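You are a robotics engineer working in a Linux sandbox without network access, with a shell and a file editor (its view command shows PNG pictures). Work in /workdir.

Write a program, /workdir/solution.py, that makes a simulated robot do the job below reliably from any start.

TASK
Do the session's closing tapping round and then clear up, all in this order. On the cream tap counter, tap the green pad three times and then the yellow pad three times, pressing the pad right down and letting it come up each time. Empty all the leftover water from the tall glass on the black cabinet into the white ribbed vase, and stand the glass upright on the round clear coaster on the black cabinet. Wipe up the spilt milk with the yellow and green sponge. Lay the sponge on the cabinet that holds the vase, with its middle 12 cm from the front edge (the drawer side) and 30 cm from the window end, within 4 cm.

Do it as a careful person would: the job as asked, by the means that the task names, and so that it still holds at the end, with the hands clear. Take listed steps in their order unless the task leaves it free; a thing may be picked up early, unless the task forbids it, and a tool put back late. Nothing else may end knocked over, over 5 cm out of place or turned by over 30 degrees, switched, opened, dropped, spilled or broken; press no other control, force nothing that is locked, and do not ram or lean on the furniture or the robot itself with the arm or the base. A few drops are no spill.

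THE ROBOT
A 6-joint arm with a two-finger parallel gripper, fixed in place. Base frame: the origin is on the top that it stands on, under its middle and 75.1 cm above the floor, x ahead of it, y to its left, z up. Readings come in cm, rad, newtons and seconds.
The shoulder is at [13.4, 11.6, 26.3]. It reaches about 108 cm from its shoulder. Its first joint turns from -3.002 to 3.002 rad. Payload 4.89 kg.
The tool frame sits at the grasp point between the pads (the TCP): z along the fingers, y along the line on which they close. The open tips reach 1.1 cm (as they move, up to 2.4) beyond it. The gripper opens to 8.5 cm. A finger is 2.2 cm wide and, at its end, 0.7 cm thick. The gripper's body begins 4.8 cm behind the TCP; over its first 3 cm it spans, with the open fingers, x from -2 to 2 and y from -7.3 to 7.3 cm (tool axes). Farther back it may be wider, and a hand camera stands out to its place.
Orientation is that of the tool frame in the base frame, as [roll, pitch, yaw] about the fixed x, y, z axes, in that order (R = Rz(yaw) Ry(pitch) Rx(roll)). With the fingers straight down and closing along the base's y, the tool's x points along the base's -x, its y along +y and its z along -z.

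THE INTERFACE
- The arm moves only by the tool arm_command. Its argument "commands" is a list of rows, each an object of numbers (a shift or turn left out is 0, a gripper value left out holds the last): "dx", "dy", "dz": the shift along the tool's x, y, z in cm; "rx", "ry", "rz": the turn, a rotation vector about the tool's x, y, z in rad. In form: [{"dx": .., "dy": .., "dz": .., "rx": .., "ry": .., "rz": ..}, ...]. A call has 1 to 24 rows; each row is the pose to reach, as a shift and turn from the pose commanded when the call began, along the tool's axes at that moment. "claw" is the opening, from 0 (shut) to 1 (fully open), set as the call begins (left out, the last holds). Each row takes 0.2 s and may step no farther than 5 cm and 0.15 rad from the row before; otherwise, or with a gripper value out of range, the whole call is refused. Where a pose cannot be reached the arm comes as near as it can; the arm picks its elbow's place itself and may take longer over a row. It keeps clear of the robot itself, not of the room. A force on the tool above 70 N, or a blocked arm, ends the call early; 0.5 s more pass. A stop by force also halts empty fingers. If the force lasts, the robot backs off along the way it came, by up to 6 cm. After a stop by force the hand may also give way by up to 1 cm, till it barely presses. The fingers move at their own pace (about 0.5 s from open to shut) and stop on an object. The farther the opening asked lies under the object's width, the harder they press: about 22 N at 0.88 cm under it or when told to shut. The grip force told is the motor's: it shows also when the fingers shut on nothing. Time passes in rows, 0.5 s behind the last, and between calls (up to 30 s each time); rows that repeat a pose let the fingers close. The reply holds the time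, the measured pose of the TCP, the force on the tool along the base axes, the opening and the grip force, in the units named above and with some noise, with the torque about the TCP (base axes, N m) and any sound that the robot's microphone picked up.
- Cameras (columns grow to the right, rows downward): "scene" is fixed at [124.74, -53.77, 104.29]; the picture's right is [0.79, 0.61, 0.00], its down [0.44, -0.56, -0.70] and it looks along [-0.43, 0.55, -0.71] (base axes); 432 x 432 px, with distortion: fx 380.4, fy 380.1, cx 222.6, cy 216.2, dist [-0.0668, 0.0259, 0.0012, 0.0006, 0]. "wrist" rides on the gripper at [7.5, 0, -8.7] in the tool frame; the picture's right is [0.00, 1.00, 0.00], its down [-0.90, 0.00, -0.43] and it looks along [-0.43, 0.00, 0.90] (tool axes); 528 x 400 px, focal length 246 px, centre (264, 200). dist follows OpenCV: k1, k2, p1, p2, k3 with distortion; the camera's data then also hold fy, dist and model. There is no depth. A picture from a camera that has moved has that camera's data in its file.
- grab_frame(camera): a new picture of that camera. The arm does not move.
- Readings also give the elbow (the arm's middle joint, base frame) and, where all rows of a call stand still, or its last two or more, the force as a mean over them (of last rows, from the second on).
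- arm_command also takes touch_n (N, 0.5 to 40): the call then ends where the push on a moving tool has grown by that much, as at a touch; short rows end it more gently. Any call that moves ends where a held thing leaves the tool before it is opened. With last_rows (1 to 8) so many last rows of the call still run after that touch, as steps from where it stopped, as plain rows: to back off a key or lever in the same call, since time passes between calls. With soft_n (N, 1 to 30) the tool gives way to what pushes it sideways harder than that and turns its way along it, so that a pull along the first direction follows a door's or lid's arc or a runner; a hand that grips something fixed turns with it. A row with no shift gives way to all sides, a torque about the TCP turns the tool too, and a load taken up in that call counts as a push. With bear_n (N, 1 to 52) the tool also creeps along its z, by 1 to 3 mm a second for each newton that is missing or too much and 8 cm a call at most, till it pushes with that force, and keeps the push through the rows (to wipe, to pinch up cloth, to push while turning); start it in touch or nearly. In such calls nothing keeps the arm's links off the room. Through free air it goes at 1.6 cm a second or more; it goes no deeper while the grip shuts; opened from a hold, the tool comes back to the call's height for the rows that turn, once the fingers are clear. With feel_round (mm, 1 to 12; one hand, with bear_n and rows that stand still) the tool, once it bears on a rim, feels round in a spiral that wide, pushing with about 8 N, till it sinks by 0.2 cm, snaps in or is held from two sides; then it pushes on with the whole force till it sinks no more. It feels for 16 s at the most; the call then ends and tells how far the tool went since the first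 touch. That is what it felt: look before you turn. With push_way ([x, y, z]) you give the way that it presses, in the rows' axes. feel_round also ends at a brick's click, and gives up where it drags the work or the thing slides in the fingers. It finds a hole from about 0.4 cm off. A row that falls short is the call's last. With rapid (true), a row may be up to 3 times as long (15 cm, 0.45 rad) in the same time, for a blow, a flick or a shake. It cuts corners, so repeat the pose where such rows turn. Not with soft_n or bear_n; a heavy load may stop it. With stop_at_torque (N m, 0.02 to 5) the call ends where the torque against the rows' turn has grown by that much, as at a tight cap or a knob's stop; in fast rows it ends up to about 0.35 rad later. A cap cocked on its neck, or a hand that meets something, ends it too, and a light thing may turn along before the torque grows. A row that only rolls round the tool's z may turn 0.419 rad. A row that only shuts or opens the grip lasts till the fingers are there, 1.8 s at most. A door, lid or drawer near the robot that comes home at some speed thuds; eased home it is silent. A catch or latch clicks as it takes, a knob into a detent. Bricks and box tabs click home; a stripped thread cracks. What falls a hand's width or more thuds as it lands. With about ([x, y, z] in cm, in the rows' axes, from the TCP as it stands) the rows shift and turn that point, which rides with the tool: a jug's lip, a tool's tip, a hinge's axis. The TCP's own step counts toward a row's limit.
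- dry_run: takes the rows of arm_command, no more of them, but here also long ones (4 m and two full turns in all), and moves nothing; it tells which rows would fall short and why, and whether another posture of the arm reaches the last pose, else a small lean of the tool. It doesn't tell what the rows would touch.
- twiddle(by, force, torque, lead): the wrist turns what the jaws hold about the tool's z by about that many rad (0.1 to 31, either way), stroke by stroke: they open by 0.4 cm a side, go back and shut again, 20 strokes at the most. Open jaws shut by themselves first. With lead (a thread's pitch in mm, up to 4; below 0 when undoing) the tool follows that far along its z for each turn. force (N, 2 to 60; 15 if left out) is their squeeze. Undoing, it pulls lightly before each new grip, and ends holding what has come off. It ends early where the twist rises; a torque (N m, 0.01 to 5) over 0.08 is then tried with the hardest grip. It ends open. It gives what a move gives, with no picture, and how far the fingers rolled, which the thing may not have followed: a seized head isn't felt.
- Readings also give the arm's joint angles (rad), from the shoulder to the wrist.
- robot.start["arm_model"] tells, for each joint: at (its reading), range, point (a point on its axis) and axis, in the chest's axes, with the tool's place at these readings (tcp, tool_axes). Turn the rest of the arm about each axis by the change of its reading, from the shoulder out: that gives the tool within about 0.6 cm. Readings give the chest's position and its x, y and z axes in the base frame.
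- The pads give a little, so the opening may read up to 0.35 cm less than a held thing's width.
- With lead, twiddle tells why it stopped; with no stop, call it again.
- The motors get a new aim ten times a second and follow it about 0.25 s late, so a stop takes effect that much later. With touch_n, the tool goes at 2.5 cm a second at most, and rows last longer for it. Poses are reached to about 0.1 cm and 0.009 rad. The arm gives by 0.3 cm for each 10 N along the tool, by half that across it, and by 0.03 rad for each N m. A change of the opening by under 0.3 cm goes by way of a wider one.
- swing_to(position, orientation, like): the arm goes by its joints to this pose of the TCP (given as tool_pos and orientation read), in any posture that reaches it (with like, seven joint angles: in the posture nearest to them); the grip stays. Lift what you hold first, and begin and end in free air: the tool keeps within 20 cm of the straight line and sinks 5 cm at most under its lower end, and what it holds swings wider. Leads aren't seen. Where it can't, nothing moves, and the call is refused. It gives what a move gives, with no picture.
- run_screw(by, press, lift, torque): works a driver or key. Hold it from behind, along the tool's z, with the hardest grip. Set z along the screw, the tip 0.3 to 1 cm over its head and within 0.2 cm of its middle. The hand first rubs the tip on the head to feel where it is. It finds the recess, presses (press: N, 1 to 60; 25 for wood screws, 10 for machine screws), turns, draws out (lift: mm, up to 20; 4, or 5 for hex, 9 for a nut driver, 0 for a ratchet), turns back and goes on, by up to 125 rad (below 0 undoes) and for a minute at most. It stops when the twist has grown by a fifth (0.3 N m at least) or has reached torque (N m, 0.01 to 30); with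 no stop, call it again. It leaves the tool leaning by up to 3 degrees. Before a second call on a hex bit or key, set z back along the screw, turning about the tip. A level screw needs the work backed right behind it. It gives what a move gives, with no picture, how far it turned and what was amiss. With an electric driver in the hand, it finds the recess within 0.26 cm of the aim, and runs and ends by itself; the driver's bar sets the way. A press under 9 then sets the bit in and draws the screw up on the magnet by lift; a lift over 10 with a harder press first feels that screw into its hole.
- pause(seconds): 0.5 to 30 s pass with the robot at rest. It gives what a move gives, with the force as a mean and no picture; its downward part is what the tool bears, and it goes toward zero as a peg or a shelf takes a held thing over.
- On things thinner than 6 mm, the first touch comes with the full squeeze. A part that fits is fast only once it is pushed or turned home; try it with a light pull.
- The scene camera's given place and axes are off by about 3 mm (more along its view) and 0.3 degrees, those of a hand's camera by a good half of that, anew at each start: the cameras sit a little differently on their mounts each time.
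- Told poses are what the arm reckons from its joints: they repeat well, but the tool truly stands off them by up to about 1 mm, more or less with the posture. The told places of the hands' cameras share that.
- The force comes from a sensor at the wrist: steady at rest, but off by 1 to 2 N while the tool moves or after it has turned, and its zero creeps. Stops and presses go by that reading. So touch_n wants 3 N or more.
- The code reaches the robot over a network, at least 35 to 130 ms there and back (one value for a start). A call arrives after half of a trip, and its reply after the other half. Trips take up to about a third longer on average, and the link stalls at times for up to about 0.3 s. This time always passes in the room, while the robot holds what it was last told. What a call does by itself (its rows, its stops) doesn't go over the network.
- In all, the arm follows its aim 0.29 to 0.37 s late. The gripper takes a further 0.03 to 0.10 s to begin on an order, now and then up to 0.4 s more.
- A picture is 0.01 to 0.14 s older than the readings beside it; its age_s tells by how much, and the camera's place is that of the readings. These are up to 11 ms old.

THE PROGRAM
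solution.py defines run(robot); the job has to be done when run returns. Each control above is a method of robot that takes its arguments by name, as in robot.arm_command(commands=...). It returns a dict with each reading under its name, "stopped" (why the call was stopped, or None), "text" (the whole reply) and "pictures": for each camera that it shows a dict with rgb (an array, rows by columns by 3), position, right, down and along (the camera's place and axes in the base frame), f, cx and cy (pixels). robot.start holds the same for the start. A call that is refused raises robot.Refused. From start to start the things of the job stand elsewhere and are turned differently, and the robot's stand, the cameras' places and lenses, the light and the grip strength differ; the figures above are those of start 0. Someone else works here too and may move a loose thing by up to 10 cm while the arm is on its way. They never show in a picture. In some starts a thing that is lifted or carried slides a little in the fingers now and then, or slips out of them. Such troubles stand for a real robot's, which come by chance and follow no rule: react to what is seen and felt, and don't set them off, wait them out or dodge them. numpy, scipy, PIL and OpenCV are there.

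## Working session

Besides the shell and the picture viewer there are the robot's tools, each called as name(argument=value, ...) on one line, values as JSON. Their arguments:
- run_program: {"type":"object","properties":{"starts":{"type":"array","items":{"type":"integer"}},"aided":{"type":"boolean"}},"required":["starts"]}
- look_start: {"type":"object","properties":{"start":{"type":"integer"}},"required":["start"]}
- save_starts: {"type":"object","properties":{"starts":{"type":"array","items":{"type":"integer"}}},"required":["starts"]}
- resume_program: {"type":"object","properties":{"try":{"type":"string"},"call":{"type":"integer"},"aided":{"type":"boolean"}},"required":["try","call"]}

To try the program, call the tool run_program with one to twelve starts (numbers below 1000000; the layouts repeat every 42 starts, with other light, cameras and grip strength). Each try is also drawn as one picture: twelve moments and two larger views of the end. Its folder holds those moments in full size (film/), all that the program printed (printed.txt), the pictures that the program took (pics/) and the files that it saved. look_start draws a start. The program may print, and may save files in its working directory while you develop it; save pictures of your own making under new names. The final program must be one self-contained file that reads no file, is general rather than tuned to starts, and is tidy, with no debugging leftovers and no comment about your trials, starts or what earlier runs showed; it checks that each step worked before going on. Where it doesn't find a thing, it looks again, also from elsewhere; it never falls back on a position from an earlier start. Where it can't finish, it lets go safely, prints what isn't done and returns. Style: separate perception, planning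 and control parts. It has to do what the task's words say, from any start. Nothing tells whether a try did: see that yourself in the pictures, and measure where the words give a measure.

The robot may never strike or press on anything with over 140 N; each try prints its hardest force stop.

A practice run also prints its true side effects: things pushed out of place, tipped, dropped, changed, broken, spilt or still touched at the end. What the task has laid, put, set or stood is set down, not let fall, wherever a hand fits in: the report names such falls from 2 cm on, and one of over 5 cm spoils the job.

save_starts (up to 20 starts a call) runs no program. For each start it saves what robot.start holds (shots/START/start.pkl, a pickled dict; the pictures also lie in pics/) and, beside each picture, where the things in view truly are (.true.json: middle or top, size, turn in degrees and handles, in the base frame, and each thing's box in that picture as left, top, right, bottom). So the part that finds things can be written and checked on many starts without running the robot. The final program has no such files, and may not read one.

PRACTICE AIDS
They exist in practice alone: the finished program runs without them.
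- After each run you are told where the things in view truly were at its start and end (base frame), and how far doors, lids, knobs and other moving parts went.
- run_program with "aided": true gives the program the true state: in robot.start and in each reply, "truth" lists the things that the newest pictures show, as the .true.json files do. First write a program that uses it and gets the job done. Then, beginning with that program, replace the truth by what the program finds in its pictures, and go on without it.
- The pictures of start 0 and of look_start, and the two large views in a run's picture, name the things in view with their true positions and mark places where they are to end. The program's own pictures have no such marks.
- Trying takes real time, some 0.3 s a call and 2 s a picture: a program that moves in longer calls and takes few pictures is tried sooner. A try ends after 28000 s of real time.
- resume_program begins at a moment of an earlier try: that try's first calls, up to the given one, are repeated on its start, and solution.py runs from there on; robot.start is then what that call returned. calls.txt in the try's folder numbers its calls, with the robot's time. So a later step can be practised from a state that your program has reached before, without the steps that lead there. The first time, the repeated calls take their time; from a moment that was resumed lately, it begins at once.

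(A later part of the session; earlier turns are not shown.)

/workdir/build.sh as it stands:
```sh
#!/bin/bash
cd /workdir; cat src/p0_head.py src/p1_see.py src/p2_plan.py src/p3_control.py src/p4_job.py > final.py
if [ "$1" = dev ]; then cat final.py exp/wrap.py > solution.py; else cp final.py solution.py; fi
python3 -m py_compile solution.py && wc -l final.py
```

```bash
cd /workdir && cat src/p2_plan.py
```

```text
# ======================================================================================
# Planning
# ======================================================================================

class Kinematics:
    """Closed-form model of the arm in the posture that it starts in (elbow up)."""

    def __init__(self, start):
        model = start["arm_model"]
        used = [0, 1, 3, 4, 5, 6]
        points = np.array(model["point"])[used]
        self.low, self.high = np.array(model["range"])[used].T
        self.shoulder = np.array(start["chest position"]) + points[0]
        across = np.array(model["axis"][1])
        self.upper = norm(np.cross(points[2] - points[1], across))
        self.fore = norm(np.cross(points[3] - points[2], across))
        self.offset = dot(points[4] - points[0], across)
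        fingers = np.array(model["tool_axes"])[:, 2]
        self.knuckle = norm(np.cross(np.array(model["tcp"]) - points[4], fingers))
        self.hand = dot(np.array(model["tcp"]) - points[4], fingers)

    def solve(self, pose):
        """Joint angles, and the slack (about cm) to the arm's limits: below 0 it is out of reach."""
        side, fingers = pose[..., :3, 0], pose[..., :3, 2]
        wrist = origin(pose) - self.hand * fingers - self.shoulder
        radius = norm(wrist[..., :2])
        swing = bearing(wrist) - np.arcsin(np.minimum(1.0, self.offset / radius))
        out, across = heading(swing), heading(swing + np.pi / 2)
        lean = np.arctan2(-fingers[..., 2], dot(fingers, out))
        knuckle = np.sin(lean)[..., None] * out + np.cos(lean)[..., None] * Z
        end = wrist - self.knuckle * knuckle
        ahead, up = dot(end, out), end[..., 2]
        span = np.hypot(ahead, up)
        bend = (span ** 2 - self.upper ** 2 - self.fore ** 2) / (2 * self.upper * self.fore)
        elbow = np.arccos(np.clip(bend, -1, 1))
        lift = np.arctan2(ahead, up) - np.arctan2(self.fore * np.sin(elbow),
                                                  self.upper + self.fore * np.cos(elbow))
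        middle = (self.low[3] + self.high[3]) / 2
        joints = np.stack([swing, lift, elbow, middle + wrap(lift + elbow + np.pi / 2 - lean - middle),
                           np.arccos(np.clip(dot(fingers, across), -1, 1)),
                           np.arctan2(dot(side, np.cross(knuckle, fingers)), -dot(side, knuckle))], -1)
        slack = np.minimum.reduce([20 * np.minimum(joints - self.low + [0, 0, 1, 0, 0, 0],
                                                   self.high - joints).min(-1),
                                   3 * (self.upper + self.fore - span),
                                   20 * (np.sin(joints[..., 4]) - 0.15), radius - self.offset - 2])
        return joints, slack

    def links(self, joints):
        """Elbow, forearm's end and wrist, and the directions across the arm, of the knuckle and fingers."""
        out, across = heading(joints[..., 0]), heading(joints[..., 0] + np.pi / 2)

        def leaning(angle):
            return np.sin(angle)[..., None] * out + np.cos(angle)[..., None] * Z

        fore = joints[..., 1] + joints[..., 2]
        lean = fore - joints[..., 3] + np.pi / 2
        elbow = self.shoulder + self.upper * leaning(joints[..., 1])
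        end = elbow + self.fore * leaning(fore)
        knuckle = leaning(lean)
        fingers = np.cos(joints[..., 4:5]) * across + np.sin(joints[..., 4:5]) * leaning(lean + np.pi / 2)
        return elbow, end, end + self.offset * across + self.knuckle * knuckle, across, knuckle, fingers

    def pose(self, joints):
        _, _, wrist, _, knuckle, fingers = self.links(joints)
        side = -np.cos(joints[..., 5:]) * knuckle + np.sin(joints[..., 5:]) * np.cross(knuckle, fingers)
        pose = shift(wrist + self.hand * fingers)
        pose[..., :3, :3] = np.stack([side, np.cross(fingers, side), fingers], -1)
        return pose

    def spheres(self, joints):
        """Centres and radii of spheres that cover the upper arm, the forearm and the wrist."""
        elbow, end, wrist, across, knuckle, fingers = self.links(joints)
        upper = [(self.shoulder + share * (elbow - self.shoulder) + 14 * across, 5.6)
                 for share in np.arange(0, 1, 0.2)] + [(elbow + 15 * across, 6.5)]
        fore = [(elbow + across, 6.0)] + [(elbow + share * (end - elbow) + across, 4.4)
                                          for share in np.arange(0.2, 0.9, 0.2)]
        housing = [(end - across, 6.0), (end + 6 * across, 5.5), (wrist - 11.5 * knuckle, 5.2),
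                   (wrist - 5 * knuckle, 4.4), (wrist - 1.5 * fingers, 4.9)]
        return [(np.stack([centre for centre, _ in group], -2), np.array([radius for _, radius in group]))
                for group in (upper, fore, housing)]


# Spheres (x, y, z, radius) in the tool frame.
HAND = np.array([[0, 0, -20, 4.4], [0, 0, -16, 4.3], [0, 0, -12, 4.2], [0, 0, -9, 3.9],
                 [-4.3, 0, -9.7, 2.9], [8.2, 0, -10, 2.6], [5, 0, -11.5, 1.5]]
                + [[0, side * y, z, radius] for side in (1, -1)
                   for y, z, radius in ((4.9, -6.3, 2.4), (4.9, -3.2, 1.8))])
FINGERTIPS = np.array([[0, 4.3, 0, 1.4], [0, -4.3, 0, 1.4]])
# The same for what is held, in its own frame.
LOADS = {"glass": np.vstack([[[0, 0, z, GLASS_RADIUS] for z in (3.4, 6.4, 9.4, 12.4)]]
                            + [np.c_[ring(GLASS_RADIUS, z, 12), np.zeros(12)] for z in (0, GLASS_HEIGHT)]),
         "sponge": np.array([[x, y, 1.6, 1.8] for x in (-3, 0, 3) for y in (-1.6, 1.6)])}
# The robot's stand, and the column that carries its shoulder.
STAND = (np.array([-25.0, -26.0, 0.0]), np.array([16.0, 15.0, 10.5]))
COLUMN = np.array([[0, 0], [7.0, 0], [7.0, 33.0], [0, 33.0]])

CAMERA_PLACE, CAMERA_TILT = np.array([7.5, 0.0, -8.7]), np.radians(25.5)
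SHUT_TIP = 2.4

# Ways of the hand to a standing glass, and of the glass to its place: from above, or in under the picture.
REACH_IN = np.array([[-12, 0, 8], [-7, 0, 1], [-5.5, 0, 0], [0, 0, 0]])
CARRY_IN = np.array([[[-17, 0, 8], [-10, 0, 7.0], [-4, 0, 5.0], [0, 0, 3.0]],
                     [[-17, 0, 8], [-10, 0, 3.5], [-6, 0, 1.7], [0, 0, 1.7]]])


def box_distance(points, low, high):
    beyond = np.maximum(low - points, points - high)
    return norm(np.maximum(beyond, 0)) + np.minimum(beyond.max(-1), 0)


def round_distance(points, outline):
    """Distance to a round, convex body on the z axis with this (radius, height) outline."""
    section = np.stack([norm(points[..., :2]), points[..., 2]], -1)
    normals = unit(np.diff(outline, axis=0)[:, ::-1] * [1, -1])
    return (section @ normals.T - dot(normals, outline[:-1])).max(-1)


def carried(name, grip):
    """A held thing's spheres in the tool frame; `grip` is the tool's pose in the thing's frame."""
    return np.c_[placed(inverse(grip), LOADS[name][:, :3]), LOADS[name][:, 3]]


def densely(corners):
    """A polyline with two more points on each of its legs."""
    return np.vstack([np.linspace(a, b, 3, endpoint=False) for a, b in itertools.pairwise(corners)] + [corners[-1:]])


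class Planner:
    """Chooses grips, viewpoints and ways that keep the arm clear of the room."""

    SIDES = np.radians(np.arange(-30.0, 146.0, 5.0))

    def __init__(self, kinematics, layout):
        self.arm, self.layout = kinematics, layout
        self.random = np.random.default_rng(0)

    def place_of(self, name):
        return origin(self.layout.things[name])

    # ---- clearance ----

    def robot_bodies(self, pose):
        """Clouds of points round the arm and the hand, to blank them out of a picture."""
        hand = np.vstack([HAND, FINGERTIPS])
        groups = self.arm.spheres(self.arm.solve(pose)[0]) + [(placed(pose, hand[:, :3]), hand[:, 3])]
        ball = unit(np.array([corner for corner in itertools.product((-1.0, 0.0, 1.0), repeat=3) if any(corner)]))
        return [centre + (radius + 0.8) * ball for group in groups for centre, radius in zip(*group)]

    def distance(self, points, ignore=()):
        """Distance of points to the walls and to the things, the cabinet's top left aside."""
        local = placed(inverse(self.layout.cabinet), points)
        found = [CABINET_DEPTH - local[..., 1], 1.0 - local[..., 0], box_distance(local, *PICTURE_CASE),
                 box_distance(points, *STAND), round_distance(points - flat(self.arm.shoulder), COLUMN)]
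        if not self.layout.surveyed:
            height = GLASS_HEIGHT if "vase" in self.layout.things else VASE_HEIGHT
            found.append(box_distance(local, -CABINET_LENGTH * X, CABINET_DEPTH * Y + height * Z))
        for name, pose in self.layout.things.items():
            if name not in ignore:
                inside = placed(inverse(pose), points)
                if name in BOXES:
                    half, top = BOXES[name]
                    found.append(box_distance(inside, np.r_[-half, -9], np.r_[half, top]))
                else:
                    found.append(round_distance(inside, OUTLINES[name]))
        return np.minimum.reduce(found)

    def margin(self, pose, load=None, ignore=(), low=False):
        """Least room (cm) that the arm, the hand and its load have in each pose.

        `load` holds spheres in the tool frame. The hand may come near the things in `ignore`,
        and with `low` the fingers and the load may come down to the cabinet's top.
        """
        joints, slack = self.arm.solve(pose)
        (upper, upper_r), (fore, fore_r), (housing, housing_r) = self.arm.spheres(joints)
        tips = FINGERTIPS if load is None else np.vstack([FINGERTIPS, load])
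        hand, hand_r = placed(pose, np.vstack([HAND, tips])[:, :3]), np.r_[HAND[:, 3], tips[:, 3]]
        links, links_r = np.concatenate([upper[..., 1:, :], fore, housing], -2), np.r_[upper_r[1:], fore_r, housing_r]
        grounded = len(HAND) if low else len(hand_r)

        def between(a, a_r, b, b_r):
            return (norm(a[..., :, None, :] - b[..., None, :, :]) - a_r[:, None] - b_r).min((-1, -2))

        return np.minimum.reduce([
            slack,
            (np.minimum(self.distance(links), links[..., 2]) - links_r).min(-1),
            (self.distance(hand, ignore) - hand_r).min(-1),
            (hand[..., :grounded, 2] - hand_r[:grounded]).min(-1),
            between(housing, housing_r, upper, upper_r) + 2.0,
            between(hand, hand_r, upper, upper_r),
            between(hand[..., 2:, :], hand_r[2:], fore, fore_r) + 1.0])

    def path_margin(self, poses, *args, **kwargs):
        """Least margin along ways (first axis); a jump of the joints spoils a way."""
        jump = np.abs(np.diff(self.arm.solve(poses)[0], axis=0)).max((0, -1)) > 1.2
        return self.margin(poses, *args, **kwargs).min(0) - 100 * jump

    # ---- ways ----

    def connect(self, start, goal, pose_of, weights, spread, load, ignore=(), low=False):
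        """Poses from start to goal, by a lazily checked roadmap in the space that pose_of maps."""
        def margin(values):
            return self.margin(pose_of(values), load, ignore, low)

        def between(a, b):
            return np.linspace(a, b, int(norm((b - a) * weights) / 1.5) + 3)

        ends = np.array([start, goal])
        end_margin = margin(ends)
        for wanted in (3.0, 1.5, 0.5):
            def clear(values):
                near_ends = end_margin - 0.4 + 0.15 * np.maximum(norm((values[:, None] - ends) * weights) - 4, 0)
                return margin(values) >= np.minimum(wanted, near_ends.min(1))

            share = np.clip(self.random.uniform(-0.4, 1.4, (500, 1)), 0, 1)
            scatter = self.random.normal(size=(500, len(start))) * self.random.uniform(0.1, 1.3, (500, 1))
            samples = start + share * (goal - start) + scatter * spread
            nodes = np.vstack([ends, samples[clear(samples)][:150]])
            cost = norm((nodes[:, None] - nodes) * weights) + 6.0
            checked = set()
            for _ in range(250):
                length, before = dijkstra(cost, indices=1, return_predecessors=True)
                if length[0] > 1e5:
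                    break
                chain = [0]
                while chain[-1] != 1:
                    chain.append(before[chain[-1]])
                edges = list(zip(chain, chain[1:]))
                for a, b in edges:
                    if (a, b) not in checked and not clear(between(nodes[a], nodes[b])).all():
                        cost[a, b] = cost[b, a] = 1e6
                        break
                    checked.add((a, b))
                else:
                    return [pose_of(between(nodes[a], nodes[b])) for a, b in edges]
        raise Setback("there is no clear way for the arm")

    def free_way(self, start, goal, load=None):
        """Legs of a way on which the hand may turn as it likes."""
        return self.connect(self.arm.solve(start)[0], self.arm.solve(goal)[0], self.arm.pose,
                            np.array([60, 60, 45, 25, 25, 10]), np.array([0.3, 0.3, 0.3, 0.4, 0.4, 0.4]), load)

    def upright_way(self, start, goal, grip, load):
        """Legs of a way on which the held thing stays upright; start and goal are its poses."""
        def values(pose):
            return np.r_[origin(pose), facing + wrap(yaw_of(pose) - facing)]

        facing = yaw_of(self.layout.cabinet) + np.pi / 4
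        return self.connect(values(start), values(goal), lambda v: stance(v[..., :3], v[..., 3]) @ grip,
                            np.array([1, 1, 1, 20]), np.array([9, 9, 9, 0.4]), load)

    @staticmethod
    def require(margin, what):
        if margin < 0:
            raise Setback(f"there is no room to {what}")

    # ---- the counter ----

    def tap_way(self, colour):
        """Tool poses over a pad: one that shows the counter, and one with the shut tips just above it."""
        offsets = span(np.pi, np.pi / 12)
        pad = self.layout.things["counter"] @ shift(np.r_[PAD_PLACES[colour], PAD_TOP + SHUT_TIP])
        ways = pad @ shift(np.array([4.8, 0.5, -1.0])[:, None, None] * Z) @ pointing(offsets - np.pi / 2, np.pi / 2)
        margin = self.path_margin(ways, ignore=("counter",))
        best = (np.minimum(margin, 2.5) - 0.8 * np.abs(offsets)).argmax()
        self.require(margin[best], f"reach the {colour} pad")
        return ways[:2, best]

    # ---- the glass ----

    def side_ways(self, spot, steps):
        """Poses of an upright glass at these steps (first axis) from a spot, for each side (second axis)."""
        return stance(spot, yaw_of(self.layout.cabinet) + self.SIDES) @ shift(steps[:, None])

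    def side_liking(self, margin):
        """Ample margin comes first, and then facing the wall at a slant, away from the window's glare."""
        return np.minimum(margin, 4.0) - 0.6 * np.abs(self.SIDES - 1.3)

    def reach_margin(self, spot, grip):
        return self.path_margin(self.side_ways(spot, densely(REACH_IN)) @ grip, ignore=("glass",))

    def glass_grip(self, to_pour):
        """Tool poses for reaching the glass, with a grip that also serves at the vase and at the coaster."""
        glass, choices = self.place_of("glass"), []
        for height, pitch, liking in ((9.5, 24, 1.0), (10.5, 24, 0.6), (11.5, 24, 0.2), (12.0, 30, 0.0)):
            grip = shift([0, 0, height]) @ pointing(0.0, np.radians(pitch), np.pi)
            margin = self.reach_margin(glass, grip)
            side = self.side_liking(margin).argmax()
            least = min(margin[side], self.reach_margin(self.place_of("coaster"), grip).max(),
                        self.pour(grip)[1] + 0.5 if to_pour else 2.0, 2.0)
            choices.append((least + liking, least, self.side_ways(glass, REACH_IN)[:, side] @ grip))
            if least >= 2.0:
                break
        _, least, way = max(choices, key=lambda choice: choice[0])
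        self.require(least, "grip the glass")
        return way

    def glass_way(self, spot, grip):
        """Poses that bring the held glass over a spot from a side where the hand can also draw back."""
        hand, choices = self.reach_margin(spot, grip), []
        for steps in CARRY_IN:
            margin = self.path_margin(self.side_ways(spot, densely(steps)) @ grip, carried("glass", grip))
            liking = self.side_liking(hand) + 2 * np.minimum(margin, 2.0)
            side = liking.argmax()
            choices.append((liking[side], min(hand[side], margin[side]), self.side_ways(spot, steps)[:, side]))
        _, least, way = max(choices, key=lambda choice: choice[0])
        self.require(least, "set the glass down")
        return way

    def pour_poses(self, tilt, way, first, last, rise, short):
        """Poses of the glass while it tips towards `way`, with its lip over the vase's mouth.

        The lip lies at the angle `first` from the fingers' direction when the water starts and at
        `last` in the end; it is `rise` over the mouth and `short` nearer to the robot.
        """
        tilt, vase = tilt[:, None], self.place_of("vase")
        degrees = np.degrees(tilt)
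        inward = unit(flat(self.arm.shoulder - vase))
        away = np.interp(degrees, [0, 20, 35, 48], [1, 0.62, 0.25, 0])[..., None]
        height = VASE_HEIGHT + rise + np.interp(degrees, [0, 48, 62, 80], [3.5, 2.0, 0.8, 0])
        lip = (vase - 1.6 * heading(way) + short[:, None] * inward + height[..., None] * Z
               + away * (12 * inward - 5 * heading(way)))
        spin = first + (last - first) * np.interp(degrees, [48, 115], [0, 1])
        return stance(lip, way) @ turn(1, tilt) @ shift([-GLASS_RADIUS, 0, -GLASS_HEIGHT]) @ turn(2, -spin)

    def pour(self, grip):
        """The glass's pose at each degree of tilt, and the margin, of the best way to pour."""
        way, first, change, rise, short = grid(
            yaw_of(self.layout.cabinet) + np.radians([70, 85, 100, 110, 120]), np.radians([50, 60, 70, 80, 90]),
            np.radians([-25, -12, 0, 12]), [3.2, 4.2], [0.0, 0.8, 1.6])
        values = np.array([way, first, first + change, rise, short])
        poses = self.pour_poses(np.radians([0, 25, 48, 65, 85, 100, 115]), *values)
        margin = self.path_margin(poses @ grip, carried("glass", grip), ("glass",))
        liking = np.minimum(margin, 1.6) - 0.35 * short - 0.15 * rise - 0.5 * np.abs(first + change / 3 - np.pi / 2)
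        best = liking.argmax()
        return self.pour_poses(np.radians(np.arange(116.0)), *values[:, [best]])[:, 0], margin[best]

    def pour_way(self, grip):
        way, margin = self.pour(grip)
        self.require(margin, "pour")
        return way

    # ---- the sponge ----

    def sponge_yaws(self, spot):
        """All yaws, and a small cost for each that grows as it turns from pointing away from the robot."""
        offsets = np.radians(np.arange(-180.0, 180.0, 10.0))
        return bearing(spot - self.arm.shoulder) + offsets, 0.3 * np.abs(offsets)

    def sponge_margin(self, poses, grip):
        """Margin for working with the held sponge in these poses and for lifting it from them."""
        lifted = np.array([poses, shift(5 * Z) @ poses])
        return self.margin(lifted @ grip, carried("sponge", grip), ("sponge",), low=True).min(0)

    def sponge_rest(self, grip):
        """Pose and margin for laying the sponge on its spot, or a little beside it where room is short."""
        goal = placed(self.layout.cabinet, SPONGE_GOAL)
        asides = np.vstack([np.zeros(3), ring(1.8, 0.0, 6)])
        yaws, cost = self.sponge_yaws(goal)
        poses = stance(goal + asides[:, None], yaws)
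        margin = self.sponge_margin(poses, grip)
        best = np.unravel_index((np.minimum(margin, 2.5) - cost - norm(asides)[:, None]).argmax(), margin.shape)
        return poses[best], margin[best]

    def sponge_grip(self):
        """Tool poses for picking the sponge, and the grip once the fingers have squared it.
        Far out the hand has to lean and may have to take it askew."""
        flip, along, skew, side, pitch, roll = grid(
            [0, np.pi], [0, -1.2, -2.4], np.radians([0, -10, 10, -20, 20]), np.radians([0, -8, 8, -15, 15]),
            np.radians([90, 78, 68, 58, 48, 40]), [0, np.pi])
        hold = shift(along[:, None] * X + 2.8 * Z)
        picks = (self.layout.things["sponge"] @ turn(2, flip) @ hold @ turn(2, skew) @ turn(0, side)
                 @ pointing(0.0, pitch, roll))
        ways = shift(np.array([6.0, 0.0])[:, None, None] * Z) @ picks
        margin = self.path_margin(ways, None, ("sponge",), True)
        liking = (np.minimum(margin, 2.0) + 0.2 * along - 2.0 * np.abs(skew) - 4.0 * np.abs(side)
                  - 0.8 * np.abs(pitch - 1.2))
        tried = set()
        for k in np.argsort(-liking):
            if margin[k] > 0.3 and (along[k], pitch[k], roll[k]) not in tried:
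                grip = hold[k] @ pointing(0.0, pitch[k], roll[k])
                if self.sponge_rest(grip)[1] > 1.0:
                    return ways[:, k], grip
                tried.add((along[k], pitch[k], roll[k]))
        raise Setback("there is no room to grip the sponge")

    def strokes(self, grip):
        """For each of several overlapping lanes across the milk, the sponge's poses there and back."""
        middle = self.layout.milk.mean(0)
        yaws, cost = self.sponge_yaws(middle)
        frames = stance(middle, yaws)
        milk = placed(inverse(frames), self.layout.milk)
        low, high = milk.min(1) + [-1.5, 0.7, 0], milk.max(1) + [1.5, -0.7, 0]
        corners = np.array([np.where([x, y, True], low, high) for x in (True, False) for y in (True, False)])
        margin = self.sponge_margin(frames @ shift(corners), grip).min(0)
        best = (np.minimum(margin, 2.5) - cost).argmax()
        self.require(margin[best], "wipe")
        low, high = low[best], high[best]
        lanes = np.linspace(low[1], high[1], int((high[1] - low[1]) / 2.5) + 2)
        return frames[best] @ shift([[[x, y, 0] for x in (low[0], high[0], low[0])] for y in lanes])

    # ---- viewpoints ----

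    def viewpoint(self, target, distance, elevation, azimuth, load=None, off_axis=0.25, swing=1.6):
        """Tool pose, camera on top, that shows the target clear of the fingers from about that side."""
        extra, steeper, aside = grid([0, 4, 8, 14, 22], [0, -0.15, 0.15, -0.3, -0.5], np.linspace(-swing, swing, 17))
        rise, side = elevation + steeper, azimuth + aside
        eye = target + (distance + extra)[:, None] * (np.sin(rise)[:, None] * Z - np.cos(rise)[:, None] * heading(side))
        poses = shift(eye) @ pointing(side, rise - CAMERA_TILT + off_axis, np.pi) @ shift(-CAMERA_PLACE)
        margin = self.margin(poses, load)
        best = (np.minimum(margin, 3.0) - 0.06 * extra - 1.5 * np.abs(steeper) - 0.6 * np.abs(aside)).argmax()
        return poses[best] if margin[best] > 1.0 else None

    def upright_viewpoint(self, target, distance, azimuth, grip):
        """Pose of the held glass, upright, from which the camera shows the target through its mouth."""
        extra, rise, aside = grid([0, 5, 10], [0.4, 0.55, 0.7], np.linspace(-1.6, 1.6, 17))
        back = (0.7 * distance + extra)[:, None]
        poses = stance(target, azimuth + aside) @ shift(back * (rise[:, None] * Z - X))
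        margin = self.margin(poses @ grip, carried("glass", grip))
        best = (np.minimum(margin, 3.0) - 0.06 * extra - rise - 0.6 * np.abs(aside)).argmax()
        return poses[best] if margin[best] > 1.0 else None
```

```bash
cd /workdir && cat src/p3_control.py exp/wrap.py
```

```text
# ======================================================================================
# Control
# ======================================================================================

class Arm:
    """Sends poses to the robot as rows and keeps its latest readings."""

    MAX_ROWS = 24
    # Paces, as the most cm and rad in a row.
    FAST, CARRY, RUB, CAREFUL = (4.6, 0.11), (2.6, 0.07), (1.5, 0.04), (1.2, 0.05)

    def __init__(self, robot):
        self.robot, self.clicks = robot, 0
        self.read(robot.start)

    def read(self, reply):
        self.pose = shift(reply["tool_pos"])
        self.pose[:3, :3] = Rotation.from_euler("xyz", reply["orientation"]).as_matrix()
        self.force = np.array(reply["force"])
        self.gap, self.squeeze = reply["finger_gap"], reply["grip_force"]
        self.stopped = reply["stopped"]
        self.clicks += "click" in str(reply.get("heard"))

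    def send(self, poses, **options):
        """One call through these poses. Tells whether it ran to its end."""
        steps = np.c_[placed(inverse(self.pose), origin(poses)), turn_between(self.pose, poses)]
        rows = [dict(zip(("dx", "dy", "dz", "rx", "ry", "rz"), map(float, step))) for step in steps]
        self.read(self.robot.arm_command(commands=rows, **options))
        return not self.stopped

    def follow(self, poses, pace, **options):
        """Go from here along the poses, easing in and out of every call."""
        poses = np.concatenate([self.pose[None], poses])
        rows = np.maximum(norm(np.diff(origin(poses), axis=0)) / pace[0],
                          norm(turn_between(poses[:-1], poses[1:])) / pace[1])
        progress = np.r_[0.0, np.cumsum(rows + 1e-6)]
        ease = 3
        calls = int(np.ceil(progress[-1] / (self.MAX_ROWS - ease - 1)))
        for begin, end in itertools.pairwise(np.linspace(0, progress[-1], calls + 1)):
            speed = np.convolve(np.ones(int(np.ceil(end - begin))), np.ones(ease))
            places = np.interp(begin + (end - begin) * np.cumsum(speed) / speed.sum(), progress, range(len(poses)))
            index = np.minimum(places.astype(int), len(poses) - 2)
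            if not self.send(np.array([blend(poses[i], poses[i + 1], at - i) for i, at in zip(index, places)]),
                             **options):
                raise Setback(self.stopped)

    def travel(self, legs, pace):
        for leg in legs:
            self.follow(leg[1:], pace)

    def move(self, goal, pace=CARRY, **options):
        self.follow(goal[None], pace, **options)

    def move_by(self, offset, pace=CARRY):
        self.move(shift(offset) @ self.pose, pace)

    def feel(self, offset, force, step):
        """Go by the offset, `step` cm a row, till the push has grown by `force`. Tells whether it did."""
        goal = shift(offset) @ self.pose
        count = int(np.ceil(norm(offset) / step))
        poses = blend(self.pose, goal, np.arange(1, count + 1) / count)
        return not all(self.send(poses[i:i + self.MAX_ROWS], touch_n=force) for i in range(0, count, self.MAX_ROWS))

    def bearing_down(self, force):
        return {"bear_n": force, "push_way": (self.pose[:3, :3].T @ -Z).tolist()}

    def press(self, force):
        """Creep down till the tool pushes with this force, and stay there a moment."""
        if not self.send(self.pose[None].repeat(12, 0), **self.bearing_down(force)):
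            raise Setback(self.stopped)

    def rub(self, poses, force):
        """Go along the poses, at whatever height keeps this push downward."""
        level = shift((self.pose[2, 3] - poses[:, 2, 3])[:, None] * Z) @ poses
        self.follow(level, self.RUB, **self.bearing_down(force))

    def claw(self, opening):
        self.read(self.robot.arm_command(commands=[{}] * 5, claw=opening))

    def rest(self, seconds):
        self.read(self.robot.pause(seconds=seconds))

    def weight(self):
        """What the tool bears, as a mean at rest."""
        self.rest(1.5)
        return -self.force[2]

    def picture(self, camera):
        return self.robot.grab_frame(camera=camera)["pictures"][camera]


# ---------------- development wrapper (logs only; the job never reads the truth) ----------------
import pickle,sys,time
LOG=[]
def run(robot):
    T={};S={'rel':None,'clock':0,'J':None}
    NM={'vase':'ribbed vase','glass':'tall glass','coaster':'glass coaster','sponge':'sponge','counter':'yellow tapping pad'}
    def step():
        f=sys._getframe(2);o=[]
        while f:
            n=f.f_code.co_name
            if n in('survey','tap','take_glass','empty_glass','stand_glass','take_sponge','wipe','lay_sponge','seek','need','recover','let_go','approach'): o.append(n)
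            f=f.f_back
        return '/'.join(o[::-1])
    def upd(rep,A):
        J=S['J'];held=NM[J.held.name] if J and J.held else None;S['clock']=rep.get('clock',S['clock'])
        if not held: S['rel']=None
        for t in rep.get('truth',[]):
            n=t['name']
            if n in T and n in NM.values():
                if n==held:
                    rel=placed(inverse(A.pose),t['centre'])
                    if S['rel'] is not None and norm(rel-S['rel'])>(0.55 if n!='sponge' else 1.1): print('  SLID',n,step(),S['clock'],S['rel'].round(1),'->',rel.round(1),'tcp',origin(A.pose).round(0),'gap',A.gap,t.get('tilt',''))
                    S['rel']=rel
                elif norm(np.array(t['centre'])-T[n]['centre'])>0.9: print('  MOVED',n,step(),S['clock'],T[n]['centre'],'->',t['centre'],'tcp',origin(A.pose).round(0))
            T[n]=t
    rd,pc,rec,trk,ml,ap=Arm.read,Arm.picture,Job.recover,Sight.track,Sight.milk_left,Sight.notice_moves
    def read(A,rep):
        rd(A,rep);upd(rep,A)
        if rep['stopped'] and 'as much as was asked' not in rep['stopped']: print('  STOP',step(),rep['clock'],rep['stopped'][:150])
        if rep.get('heard') and rep['heard']!='click': print('  HEARD',rep['heard'],step(),rep['clock'])
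        if any('out of reach' in k for k in rep): print('  REACH',step(),rep['clock'])
    def picture(A,cam):
        rep=robot.grab_frame(camera=cam);upd(rep,A);J=S['J']
        LOG.append(dict(tag=step(),name=cam,cam=rep['pictures'][cam],truth=dict(T),pose=A.pose.copy(),gap=A.gap,layout=copy.deepcopy(J.layout.__dict__),held=copy.deepcopy(J.held.__dict__) if J.held else None,clock=S['clock']))
        return rep['pictures'][cam]
    def recover(J):
        print('  SETBACK',step(),S['clock'],repr(sys.exc_info()[1])[:150],'log',len(LOG));rec(J)
    def off(name,pose):
        if NM[name] not in T: return 0
        return float(norm(flat(placed(pose,[0,-4,0] if name=='counter' else [0,0,0])-T[NM[name]]['centre'])))
    def track(s,name,p):
        last=s.layout.things[name];ok=trk(s,name,p);e=off(name,s.layout.things[name]);d=apart(last,s.layout.things[name])[0]
        if not ok or e>0.8 or d>1.5: print('  TRACK',name,step(),'seen',ok,'err %.1f jump %.1f'%(e,d),'log',len(LOG)-1)
        return ok
    def notice(s,p):
        old=dict(s.layout.things);ap(s,p)
        for n in old:
            if old[n] is not s.layout.things[n]: print('  NOTICED',n,step(),'err %.1f'%off(n,s.layout.things[n]),'log',len(LOG)-1)
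    def milk_left(s,p):
        r=ml(s,p)
        if r is None or r>0.3: print('  milk left',r,'log',len(LOG)-1)
        return r
    Arm.read,Arm.picture,Job.recover,Sight.track,Sight.milk_left,Sight.notice_moves=read,picture,recover,track,milk_left,notice
    J=S['J']=Job(robot);sv=J.survey
    def survey():
        sv();c=T.get('right cabinet top')
        if c:
            e=inverse(stance(c['top'],np.radians(c['yaw']))@shift([46,-26,0]))@J.layout.cabinet
            print('survey: cab',origin(e)[:2].round(1),'%.1f'%np.degrees(yaw_of(e)),*['%s %.1f'%(n,off(n,p)) for n,p in J.layout.things.items()],'milk',None if J.layout.milk is None else (placed(inverse(J.layout.cabinet),J.layout.milk.mean(0))[:2].round(0).tolist(),round(len(J.layout.milk)*.16)),'pics',len(LOG))
    J.survey=survey
    try: J.run()
    finally:
        pickle.dump(LOG,open('log.pkl','wb'))
        if 'tall glass' in T and 'right cabinet top' in T:
            c=T['right cabinet top'];print('end: glass-coaster',(np.array(T['tall glass']['centre'])-T['glass coaster']['centre'])[:2].round(1),'tilt',T['tall glass']['tilt'],'sponge',placed(inverse(stance(c['top'],np.radians(c['yaw']))@shift([46,-26,0])),T['sponge']['centre']).round(1),'cpu %.0f'%time.process_time())
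```

```bash
cd /workdir && cat src/p4_job.py
```

```text
# ======================================================================================
# The job
# ======================================================================================

@dataclass
class Held:
    """What the hand holds. `grip` is the tool's pose in its frame, `home` where it was taken from,
    and `bias` its true pose in the frame in which the hand's camera shows it."""
    name: str
    grip: np.ndarray
    home: np.ndarray
    bias: np.ndarray = None


class Job:
    """The steps. Each checks its result and can be begun anew after a setback."""

    ATTEMPTS = 5
    # Spots in the cabinet's frame with the distance, elevation and azimuth from which to look at them.
    SURVEY = (([-72, 32, 0], 48, 1.25, 1.3), ([-50, 32, 0], 48, 1.2, 1.4), ([-26, 16, 0], 50, 1.25, 1.0))
    SECOND_SURVEY = (([-35, 30, 0], 42, 0.9, 1.2), ([-58, 36, 0], 38, 0.9, 1.0), ([-76, 30, 0], 38, 1.0, 0.9),
                     ([-55, 12, 0], 45, 1.4, 1.6))

    def __init__(self, robot):
        self.robot, self.arm, self.layout = robot, Arm(robot), Layout()
        self.sight, self.planner = Sight(self.layout), Planner(Kinematics(robot.start), self.layout)
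        self.held, self.view = None, None
        self.taps, self.poured = {"green": 0, "yellow": 0}, False

    def run(self):
        steps = [("look over the cabinet", self.survey),
                 ("tap the green pad three times", lambda: self.tap("green")),
                 ("tap the yellow pad three times", lambda: self.tap("yellow")),
                 ("empty the glass into the vase", self.empty_glass),
                 ("stand the glass on the coaster", self.stand_glass),
                 ("wipe up the milk", self.wipe),
                 ("lay the sponge in its place", self.lay_sponge)]
        for index, (_, step) in enumerate(steps):
            try:
                self.attempt(step)
            except (Setback, Unfinished, self.robot.Refused) as reason:
                self.let_go()
                print(f"Stopped: {reason}. Not done: {'; '.join(words for words, _ in steps[index:])}.")
                return
        print("The job is done.")

    def attempt(self, step):
        for _ in range(self.ATTEMPTS - 1):
            try:
                return step()
            except Setback:
                self.recover()
        step()

    # ---- looking ----

    def prepared(self, camera, data):
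        """A picture without the robot, and without a sponge that it holds."""
        picture = Picture(data)
        hidden = [] if camera == "wrist" else self.planner.robot_bodies(self.arm.pose)
        if self.held and (camera == "scene" or self.held.name == "sponge"):
            hidden.append(body(self.held.name, self.held_pose(), 1.0))
        return (picture.without_fingers(self.arm.gap) if camera == "wrist" else picture).without(hidden)

    def picture(self, camera):
        return self.prepared(camera, self.arm.picture(camera))

    def look(self):
        """Take a picture from the hand, and measure in it how a held glass lies in the fingers."""
        data = self.arm.picture("wrist")
        self.view = self.prepared("wrist", data)
        if self.held and self.held.name == "glass":
            held = self.held
            seen = self.sight.slipped_glass(Picture(data), self.held_pose() @ inverse(held.bias), held.grip[2, 3])
            if seen is not None:
                held.grip = inverse(seen @ held.bias) @ self.arm.pose
        return self.view

    def tour(self, stations):
        """Pictures by both cameras from each of the stations that the arm can reach."""
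        pictures = []
        for spot, distance, elevation, azimuth in stations:
            if self.view_from(placed(self.layout.cabinet, spot), distance, elevation, azimuth):
                pictures += [self.look(), self.picture("scene")]
        return pictures

    def view_from(self, target, distance, elevation, azimuth, off_axis=0.25):
        """Go where the hand's camera shows the target; tells whether there is such a place."""
        azimuth = azimuth + yaw_of(self.layout.cabinet)
        if self.held and self.held.name == "glass":
            pose = self.planner.upright_viewpoint(target, distance, azimuth, self.held.grip)
        else:
            pose = self.planner.viewpoint(target, distance, elevation, azimuth, self.load(), off_axis)
            pose = None if pose is None else pose @ inverse(self.grip())
        if pose is not None:
            self.go(pose)
        return pose is not None

    def missing(self):
        names = [name for name in ("vase", "counter", "sponge", "glass", "milk", "coaster")
                 if name not in self.layout.things and not (self.held and self.held.name == name)]
        return [name for name in names if name != "milk" or self.layout.milk is None]

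    def take_in(self, pictures, names):
        for name in names:
            if name == "milk":
                self.sight.find_milk(pictures)
            else:
                self.sight.find(name, pictures)

    def survey(self):
        """Find the cabinet from where the arm stands, then everything on it from above."""
        if self.layout.cabinet is None:
            pictures = [self.picture("scene"), self.look()]
            self.take_in(pictures, ("vase", "counter", "sponge"))
            self.sight.find_cabinet(pictures[0])
            if self.layout.cabinet is not None:
                self.sight.measure_cabinet(pictures)
            if self.layout.cabinet is None:
                self.arm.move(shift(3 * Z) @ self.arm.pose @ turn(2, 0.5))
                raise Setback("the cabinet was not found")
        pictures = self.tour(self.SURVEY)
        self.sight.measure_cabinet(pictures)
        if self.layout.cabinet is None:
            raise Setback("the cabinet's edges were not found")
        self.take_in(pictures, ("vase", "counter", "sponge", "glass", "milk", "coaster"))
        if self.missing():
            self.take_in(self.tour(self.SECOND_SURVEY) + pictures, self.missing())
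        self.layout.surveyed = "glass" in self.layout.things and "vase" in self.layout.things

    def need(self, *names):
        """Search afresh, from several sides, for those of these things whose place is unknown."""
        pictures = []
        for stations in (self.SURVEY, self.SECOND_SURVEY):
            if set(names) & set(self.missing()):
                pictures += self.tour(stations)
                self.take_in(pictures, self.missing())
        for name in set(names) & set(self.missing()):
            raise Unfinished(f"the {name} was not found")
        self.layout.surveyed = not {"glass", "vase"} & set(self.missing())

    def seek(self, name):
        """Look for a thing round its last place from other sides, and failing that everywhere."""
        for distance, elevation, azimuth in ((36, 1.0, 1.4), (34, 0.9, 0.8)):
            if (self.view_from(self.planner.place_of(name), distance, elevation, azimuth)
                    and self.sight.track(name, self.look())):
                return
        del self.layout.things[name]
        self.layout.surveyed = name not in ("glass", "vase")
        self.need(name)

    # ---- moving ----

    def grip(self):
        return self.held.grip if self.held else np.eye(4)

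    def held_pose(self):
        return self.arm.pose @ inverse(self.grip())

    def load(self):
        return carried(self.held.name, self.held.grip) if self.held else None

    def still_held(self):
        return self.arm.gap > 5.5 if self.held.name == "glass" else self.arm.squeeze > 3.0

    def check_hold(self):
        if self.held and not self.still_held():
            raise Setback(f"the {self.held.name} slipped out of the fingers")

    def go(self, goal):
        """Bring the held thing, or else the tool, to a pose by a clear way."""
        if apart(self.held_pose(), goal)[0] < 0.1 and apart(self.held_pose(), goal)[1] < 0.02:
            return
        if self.held and self.held.name == "glass":
            self.arm.travel(self.planner.upright_way(self.held_pose(), goal, self.grip(), self.load()), Arm.CARRY)
        else:
            self.arm.travel(self.planner.free_way(self.arm.pose, goal @ self.grip(), self.load()), Arm.FAST)
        self.check_hold()

    def follow(self, poses, pace=Arm.CAREFUL, **options):
        self.arm.follow(poses @ self.grip(), pace, **options)
        self.check_hold()

    def approach(self, name, plan, stops):
        """Go along the way that plan() gives to a thing, as far as the last of the stops, and look at each.
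        Small errors are made good; after a larger change the way is planned anew. Returns the way."""
        for _ in range(self.ATTEMPTS):
            self.need(name)
            self.sight.notice_moves(self.picture("scene"))
            way, grip = plan(), self.grip()
            self.go(way[0])
            for before, stop in itertools.pairwise([0] + stops):
                if stop:
                    self.follow(way[before:stop + 1])
                last = self.layout.things[name]
                seen = self.sight.track(name, self.look())
                changes = np.array([apart(last, self.layout.things[name]), apart(grip, self.grip())])
                if not seen or (changes > (1.5, 0.15)).any():
                    break
                way = self.layout.things[name] @ inverse(last) @ way
            else:
                return way
            if stop:
                self.follow(way[stop::-1])
            if not seen:
                self.seek(name)
        raise Unfinished(f"the {name} could not be approached")

    def lower(self, depth, force=3.0):
        """Lower what is held till it rests on something."""
        if not self.arm.feel(-depth * Z, force, 0.12):
            raise Setback(f"the {self.held.name} did not come to rest")
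        self.check_hold()

    def release(self):
        """Open the hand; the thing is then taken to stand where it was held."""
        pose = self.held_pose()
        height = COASTER_FLOOR if self.held.name == "glass" and self.over_coaster(origin(pose), 4.0) else 0.0
        self.layout.things[self.held.name] = stance(flat(origin(pose)) + height * Z, yaw_of(pose))
        self.held = None
        self.arm.claw(1.0)

    def over_coaster(self, point, within):
        return "coaster" in self.layout.things and norm(flat(point - self.planner.place_of("coaster"))) < within

    def draw_back(self):
        """Take the empty hand straight back and then up, as far as there is room."""
        for offset in (-6 * self.arm.pose[:3, 2], 6 * Z):
            if self.planner.margin(shift(offset) @ self.arm.pose, None, tuple(self.layout.things), True) > 0:
                self.arm.move_by(offset, Arm.CAREFUL)

    def recover(self):
        """After a setback: note a thing that was lost, and get clear to begin anew."""
        if self.layout.cabinet is None:
            return
        if self.held and self.still_held():
            if self.planner.margin(shift(2 * Z) @ self.arm.pose, self.load(), low=True) > 0:
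                self.arm.move_by(2 * Z, Arm.CAREFUL)
            return
        lost = self.held.name if self.held else None
        if lost:
            self.release()
        self.draw_back()
        if lost:
            self.seek(lost)

    def let_go(self):
        """Put down what is held, without letting it fall, and take the hand away."""
        try:
            self.recover()
            if self.held and self.held.name == "glass":
                way = self.planner.glass_way(origin(self.held.home), self.grip())
                self.go(way[0])
                self.set_glass_down(way)
            elif self.held:
                self.set_sponge_down()
        except (Setback, Unfinished, self.robot.Refused) as reason:
            print(f"The hand could not be cleared: {reason}.")

    # ---- the tapping round ----

    def tap(self, colour):
        self.need("counter")
        self.arm.claw(0.0)
        while self.taps[colour] < TAPS:
            above, near = self.approach("counter", lambda: self.planner.tap_way(colour), [0])
            before, clicks = self.sight.needle(self.view), self.arm.clicks
            self.follow(np.array([above, near]), Arm.CARRY)
            try:
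                self.arm.press(11.0)
            finally:
                self.arm.move(above)
                after = self.sight.needle(self.look())
                advanced = None not in (before, after) and wrap(before - after) > DIAL_STEP / 2
                counted = advanced or self.arm.clicks > clicks
                self.taps[colour] += counted
            if not counted:
                raise Setback(f"a tap on the {colour} pad was not counted")

    # ---- the glass ----

    def take_glass(self):
        if self.held:
            return
        self.need("glass", "vase", "coaster")
        self.arm.claw(1.0)
        way = self.approach("glass", lambda: self.planner.glass_grip(not self.poured), [0, 1])
        self.follow(way[1:])
        self.arm.claw(0.0)
        standing = stance(self.planner.place_of("glass"), bearing(self.arm.pose[:3, 2]))
        seen = self.sight.gripped_glass(Picture(self.arm.picture("wrist")), standing)
        if seen is None or abs(self.arm.gap - 2 * GLASS_RADIUS) > 0.6:
            self.arm.claw(1.0)
            raise Setback("the fingers did not close on the glass")
        glass = standing @ shift(placed(inverse(standing), origin(seen)) * X + placed(inverse(standing), origin(self.arm.pose)) * Y)
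        self.held = Held("glass", inverse(glass) @ self.arm.pose, self.layout.things.pop("glass"), inverse(seen) @ glass)
        self.follow(shift([1.2 * Z]) @ glass)
        self.look()
        if self.held_pose()[2, 3] < glass[2, 3] + 0.2:
            self.release()
            raise Setback("the glass did not come up with the hand")

    def empty_glass(self):
        self.take_glass()
        way = self.approach("vase", self.plan_pour, [0, 50])
        self.follow(way[50:51])
        full = self.arm.weight()
        for pause in (3.0, 5.0):
            try:
                if not self.arm.send(way[55::5] @ self.grip()):
                    raise Setback(self.arm.stopped)
                self.arm.rest(pause)
                self.look()
                upended = self.held_pose()[2, 2] < np.cos(np.radians(102))
            finally:
                reached = np.argmax(way[:, :3, 2] @ self.held_pose()[:3, 2])
                self.follow(way[max(reached, 50):49:-1], (2.0, 0.08))
            if upended and full - self.arm.weight() > 1.5:
                break
        self.follow(way[50::-1], (2.0, 0.08))
        if not upended:
            raise Setback("the glass was not tipped far enough")
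        self.poured = True

    def plan_pour(self):
        return self.planner.pour_way(self.grip())

    def set_glass_down(self, way):
        """From the start of the way: bring the glass over its place, lower it, let go and draw back."""
        self.follow(way)
        self.lower(way[-1][2, 3] + 1.0)
        standing, grip = stance(origin(self.held_pose()), yaw_of(way[-1])), self.grip()
        self.release()
        self.follow(standing @ shift(REACH_IN[-2::-1]) @ grip)

    def stand_glass(self):
        self.take_glass()
        way = self.approach("coaster", lambda: self.planner.glass_way(self.planner.place_of("coaster"), self.grip()), [0, 1])
        self.set_glass_down(way[1:])
        if not self.sight.track("glass", self.look()):
            self.seek("glass")
        self.sight.track("coaster", self.view)
        if not self.over_coaster(self.planner.place_of("glass"), 1.5):
            raise Setback("the glass does not stand in the middle of the coaster")

    # ---- the sponge ----

    def take_sponge(self):
        if self.held:
            return

        def plan():
            nonlocal grip
            way, grip = self.planner.sponge_grip()
            return way

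        grip = None
        self.arm.claw(1.0)
        above, pick = self.approach("sponge", plan, [0])
        self.arm.move(above)
        if self.arm.feel(origin(pick) - origin(above), 5.0, 0.5) and apart(self.arm.pose, pick)[0] > 1.0:
            raise Setback("the fingers met something above the sponge")
        self.arm.claw(0.42)
        self.held = Held("sponge", grip, self.layout.things.pop("sponge"))
        self.arm.move(above)
        self.check_hold()

    def touch_down(self, pose):
        self.go(shift(4.5 * Z) @ pose)
        self.follow(shift([1.8 * Z]) @ pose, Arm.CARRY)
        self.lower(3.5)

    def wipe(self):
        self.need("milk")
        self.take_sponge()
        self.sight.notice_moves(self.picture("scene"))
        lanes = self.planner.strokes(self.grip())
        self.touch_down(lanes[0, 0])
        for lane in lanes:
            self.arm.rub(lane @ self.grip(), 5.0)
            self.check_hold()
        self.arm.move_by(5 * Z)
        for distance, elevation, azimuth in ((30, 1.3, 1.4), (36, 1.1, 1.8), (36, 1.1, 1.0)):
            if self.view_from(self.layout.milk.mean(0), distance, elevation, azimuth, 0.45):
                left = self.sight.milk_left(self.look())
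                if left is not None and left > 1.5:
                    raise Setback("some milk is left")
                if left is not None:
                    return
        raise Setback("the wiped place could not be seen")

    def set_sponge_down(self):
        pose, margin = self.planner.sponge_rest(self.grip())
        self.planner.require(margin, "lay the sponge down")
        self.touch_down(pose)
        self.release()
        self.arm.move_by(7 * Z)

    def lay_sponge(self):
        self.take_sponge()
        self.sight.notice_moves(self.picture("scene"))
        self.set_sponge_down()
        self.seek("sponge")
        if norm(self.planner.place_of("sponge") - placed(self.layout.cabinet, SPONGE_GOAL)) > 2.6:
            raise Setback("the sponge lies beside its place")


def run(robot):
    Job(robot).run()
```

```bash
cd /workdir && ./build.sh dev
```

```text
1473 final.py
```

run_program(starts=[7,8,9], aided=true)

```text
start 7: the program ran to its end; ended at 447 s after 200 calls; force stops 0; side effects: none; picture: runs/013_start7/film.png
truly, at the start (base frame, cm): green tapping pad middle [45.6, -4.0, 4.3], slid to -0.0 (shut 0.0, open 0.6); yellow tapping pad middle [52.6, -4.0, 4.3], slid to -0.0 (shut 0.0, open 0.6); tall glass middle [61.6, 29.2, 7.9], turned -65.0 degrees; ribbed vase middle [104.1, 17.9, 13.6], turned 0.0 degrees; glass coaster middle [45.4, 25.0, 0.5], turned 68.0 degrees; sponge middle [103.8, 0.7, 1.6]; right cabinet top top [82.9, 13.0, 0.0], turned 0.0 degrees
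truly, at the end (base frame, cm): green tapping pad middle [45.6, -4.0, 4.3], slid to -0.0 (shut 0.0, open 0.6); yellow tapping pad middle [52.6, -4.0, 4.3], slid to -0.0 (shut 0.0, open 0.6); tall glass middle [45.5, 25.0, 8.4], turned -65.0 degrees; ribbed vase middle [104.1, 17.9, 13.6], turned 0.0 degrees; glass coaster middle [45.4, 25.0, 0.5], turned 68.0 degrees; sponge middle [98.5, 0.0, 1.6]; right cabinet upper drawer middle [82.9, 7.0, -22.7], slid to 0.0 (shut 0.0, open 40.0); red tapping pad middle [59.6, -4.0, 4.3], slid to -0.0 (shut 0.0, open 0.6); zero button middle [57.9, 2.8, 4.2], slid to -0.0 (shut 0.0, open 0.6); tap counter middle [52.6, 0.0, 1.8], turned 0.0 degrees
truly, parts that move: green tapping pad slides from 0 (shut) to 6 (open) mm: -0 at the start, -0 to 6 on the way, -0 at the end; yellow tapping pad slides from 0 (shut) to 6 (open) mm: -0 at the start, -0 to 6 on the way, -0 at the end; zero button slides from 0 (shut) to 6 (open) mm: -0 at the start, -0 to -0 on the way, -0 at the end; red tapping pad slides from 0 (shut) to 6 (open) mm: -0 at the start, -0 to -0 on the way, -0 at the end; counter pointer turns from 0 (shut) to 243 (open) degrees: 0 at the start, 0 to 72.9 on the way, 72.9 at the end; right cabinet upper drawer slides from 0 (shut) to 400 (open) mm: 0 at the start, 0 to 0 on the way, 0 at the end
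survey: cab [-0.9  0.5] -0.5 vase 0.8 counter 0.3 sponge 0.5 glass 0.1 coaster 0.8 milk ([-46.0, 11.0], 50) pics 8
  milk left None log 42
  milk left None log 43
  milk left None log 44
  SETBACK  233.2 Setback('the wiped place could not be seen') log 45
  milk left None log 46
  milk left None log 47
  milk left None log 48
  SETBACK  283.0 Setback('the wiped place could not be seen') log 49
  milk left None log 50
  milk left None log 51
  milk left None log 52
  SETBACK  332.8 Setback('the wiped place could not be seen') log 53
  SLID sponge wipe 368.9 [ 2.2 -0.1  2.9] -> [ 1.4 -0.1  3.6] tcp [79.  8.  8.] gap 3.76 
  milk left None log 54
  milk left None log 55
  milk left None log 56
  SETBACK  382.7 Setback('the wiped place could not be seen') log 57
  milk left None log 58
  milk left None log 59
  milk left None log 60
  SETBACK let_go 432.0 Setback('the wiped place could not be seen') log 61
Stopped: the wiped place could not be seen. Not done: wipe up the milk; lay the sponge in its place.
end: glass-coaster [0.1 0. ] tilt 0 sponge [-30.4  13.    1.6] cpu 23

start 8: the program ran to its end; ended at 221 s after 121 calls; force stops 0; side effects: none; picture: runs/013_start8/film.png
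truly, at the start (base frame, cm): green tapping pad middle [42.5, -9.0, 4.2], slid to -0.0 (shut 0.0, open 0.6); yellow tapping pad middle [49.5, -9.0, 4.2], slid to -0.0 (shut 0.0, open 0.6); tall glass middle [63.4, 24.1, 7.9], turned 140.0 degrees; ribbed vase middle [100.9, 12.1, 13.6], turned -6.0 degrees; glass coaster middle [51.0, 28.8, 0.5], turned 56.0 degrees; sponge middle [103.5, -7.0, 1.6]; right cabinet top top [82.9, 8.0, 0.0], turned 0.0 degrees
truly, at the end (base frame, cm): green tapping pad middle [42.5, -9.0, 4.2], slid to -0.0 (shut 0.0, open 0.6); yellow tapping pad middle [49.5, -9.0, 4.2], slid to -0.0 (shut 0.0, open 0.6); tall glass middle [51.0, 29.0, 8.4], turned 134.0 degrees; ribbed vase middle [100.9, 12.1, 13.6], turned -6.0 degrees; sponge middle [99.5, -5.5, 1.6]; right cabinet top top [82.9, 8.0, 0.0], turned 0.0 degrees
truly, parts that move: green tapping pad slides from 0 (shut) to 6 (open) mm: -0 at the start, -0 to 6 on the way, -0 at the end; yellow tapping pad slides from 0 (shut) to 6 (open) mm: -0 at the start, -0 to 6 on the way, -0 at the end; red tapping pad slides from 0 (shut) to 6 (open) mm: -0 at the start, -0 to -0 on the way, -0 at the end; zero button slides from 0 (shut) to 6 (open) mm: -0 at the start, -0 to -0 on the way, -0 at the end; counter pointer turns from 0 (shut) to 243 (open) degrees: 0 at the start, 0 to 72.9 on the way, 72.9 at the end; right cabinet upper drawer slides from 0 (shut) to 400 (open) mm: 0 at the start, 0 to 0 on the way, 0 at the end
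survey: cab [0.1 0.4] -0.1 vase 0.2 counter 0.3 sponge 0.1 glass 0.3 coaster 0.2 milk ([-46.0, 12.0], 46) pics 8
The job is done.
end: glass-coaster [0.  0.2] tilt 0 sponge [-29.4  12.5   1.6] cpu 17

start 9: the program ran to its end; ended at 225 s after 124 calls; force stops 0; side effects: none; picture: runs/013_start9/film.png
truly, at the start (base frame, cm): green tapping pad middle [52.4, -4.0, 4.3], slid to -0.0 (shut 0.0, open 0.6); yellow tapping pad middle [59.4, -4.0, 4.3], slid to -0.0 (shut 0.0, open 0.6); tall glass middle [79.3, 23.4, 7.9], turned 176.0 degrees; ribbed vase middle [110.9, 17.9, 13.6], turned 0.0 degrees; glass coaster middle [51.3, 30.1, 0.5], turned 0.0 degrees; sponge middle [107.3, -3.4, 1.6]; right cabinet top top [82.9, 13.0, 0.0], turned 0.0 degrees
truly, at the end (base frame, cm): tall glass middle [51.1, 30.4, 8.4], turned -158.0 degrees; ribbed vase middle [110.9, 17.9, 13.6], turned 0.0 degrees; sponge middle [99.1, -0.7, 1.6]; right cabinet top top [82.9, 13.0, 0.0], turned 0.0 degrees; red tapping pad middle [66.4, -4.0, 4.3], slid to -0.0 (shut 0.0, open 0.6); zero button middle [64.7, 2.8, 4.2], slid to -0.0 (shut 0.0, open 0.6); tap counter middle [59.4, 0.0, 1.8], turned 0.0 degrees
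truly, parts that move: green tapping pad slides from 0 (shut) to 6 (open) mm: -0 at the start, -0 to 6 on the way, -0 at the end; yellow tapping pad slides from 0 (shut) to 6 (open) mm: -0 at the start, -0 to 6 on the way, -0 at the end; red tapping pad slides from 0 (shut) to 6 (open) mm: -0 at the start, -0 to -0 on the way, -0 at the end; zero button slides from 0 (shut) to 6 (open) mm: -0 at the start, -0 to -0 on the way, -0 at the end; counter pointer turns from 0 (shut) to 243 (open) degrees: 0 at the start, 0 to 72.9 on the way, 72.9 at the end; right cabinet upper drawer slides from 0 (shut) to 400 (open) mm: 0 at the start, 0 to 0 on the way, 0 at the end
survey: cab [-0.   0.1] -0.3 vase 0.8 counter 0.7 sponge 0.4 glass 0.3 coaster 0.1 milk ([-46.0, 11.0], 49) pics 8
  milk left None log 42
The job is done.
end: glass-coaster [-0.2  0.3] tilt 0 sponge [-29.8  12.3   1.6] cpu 15
```

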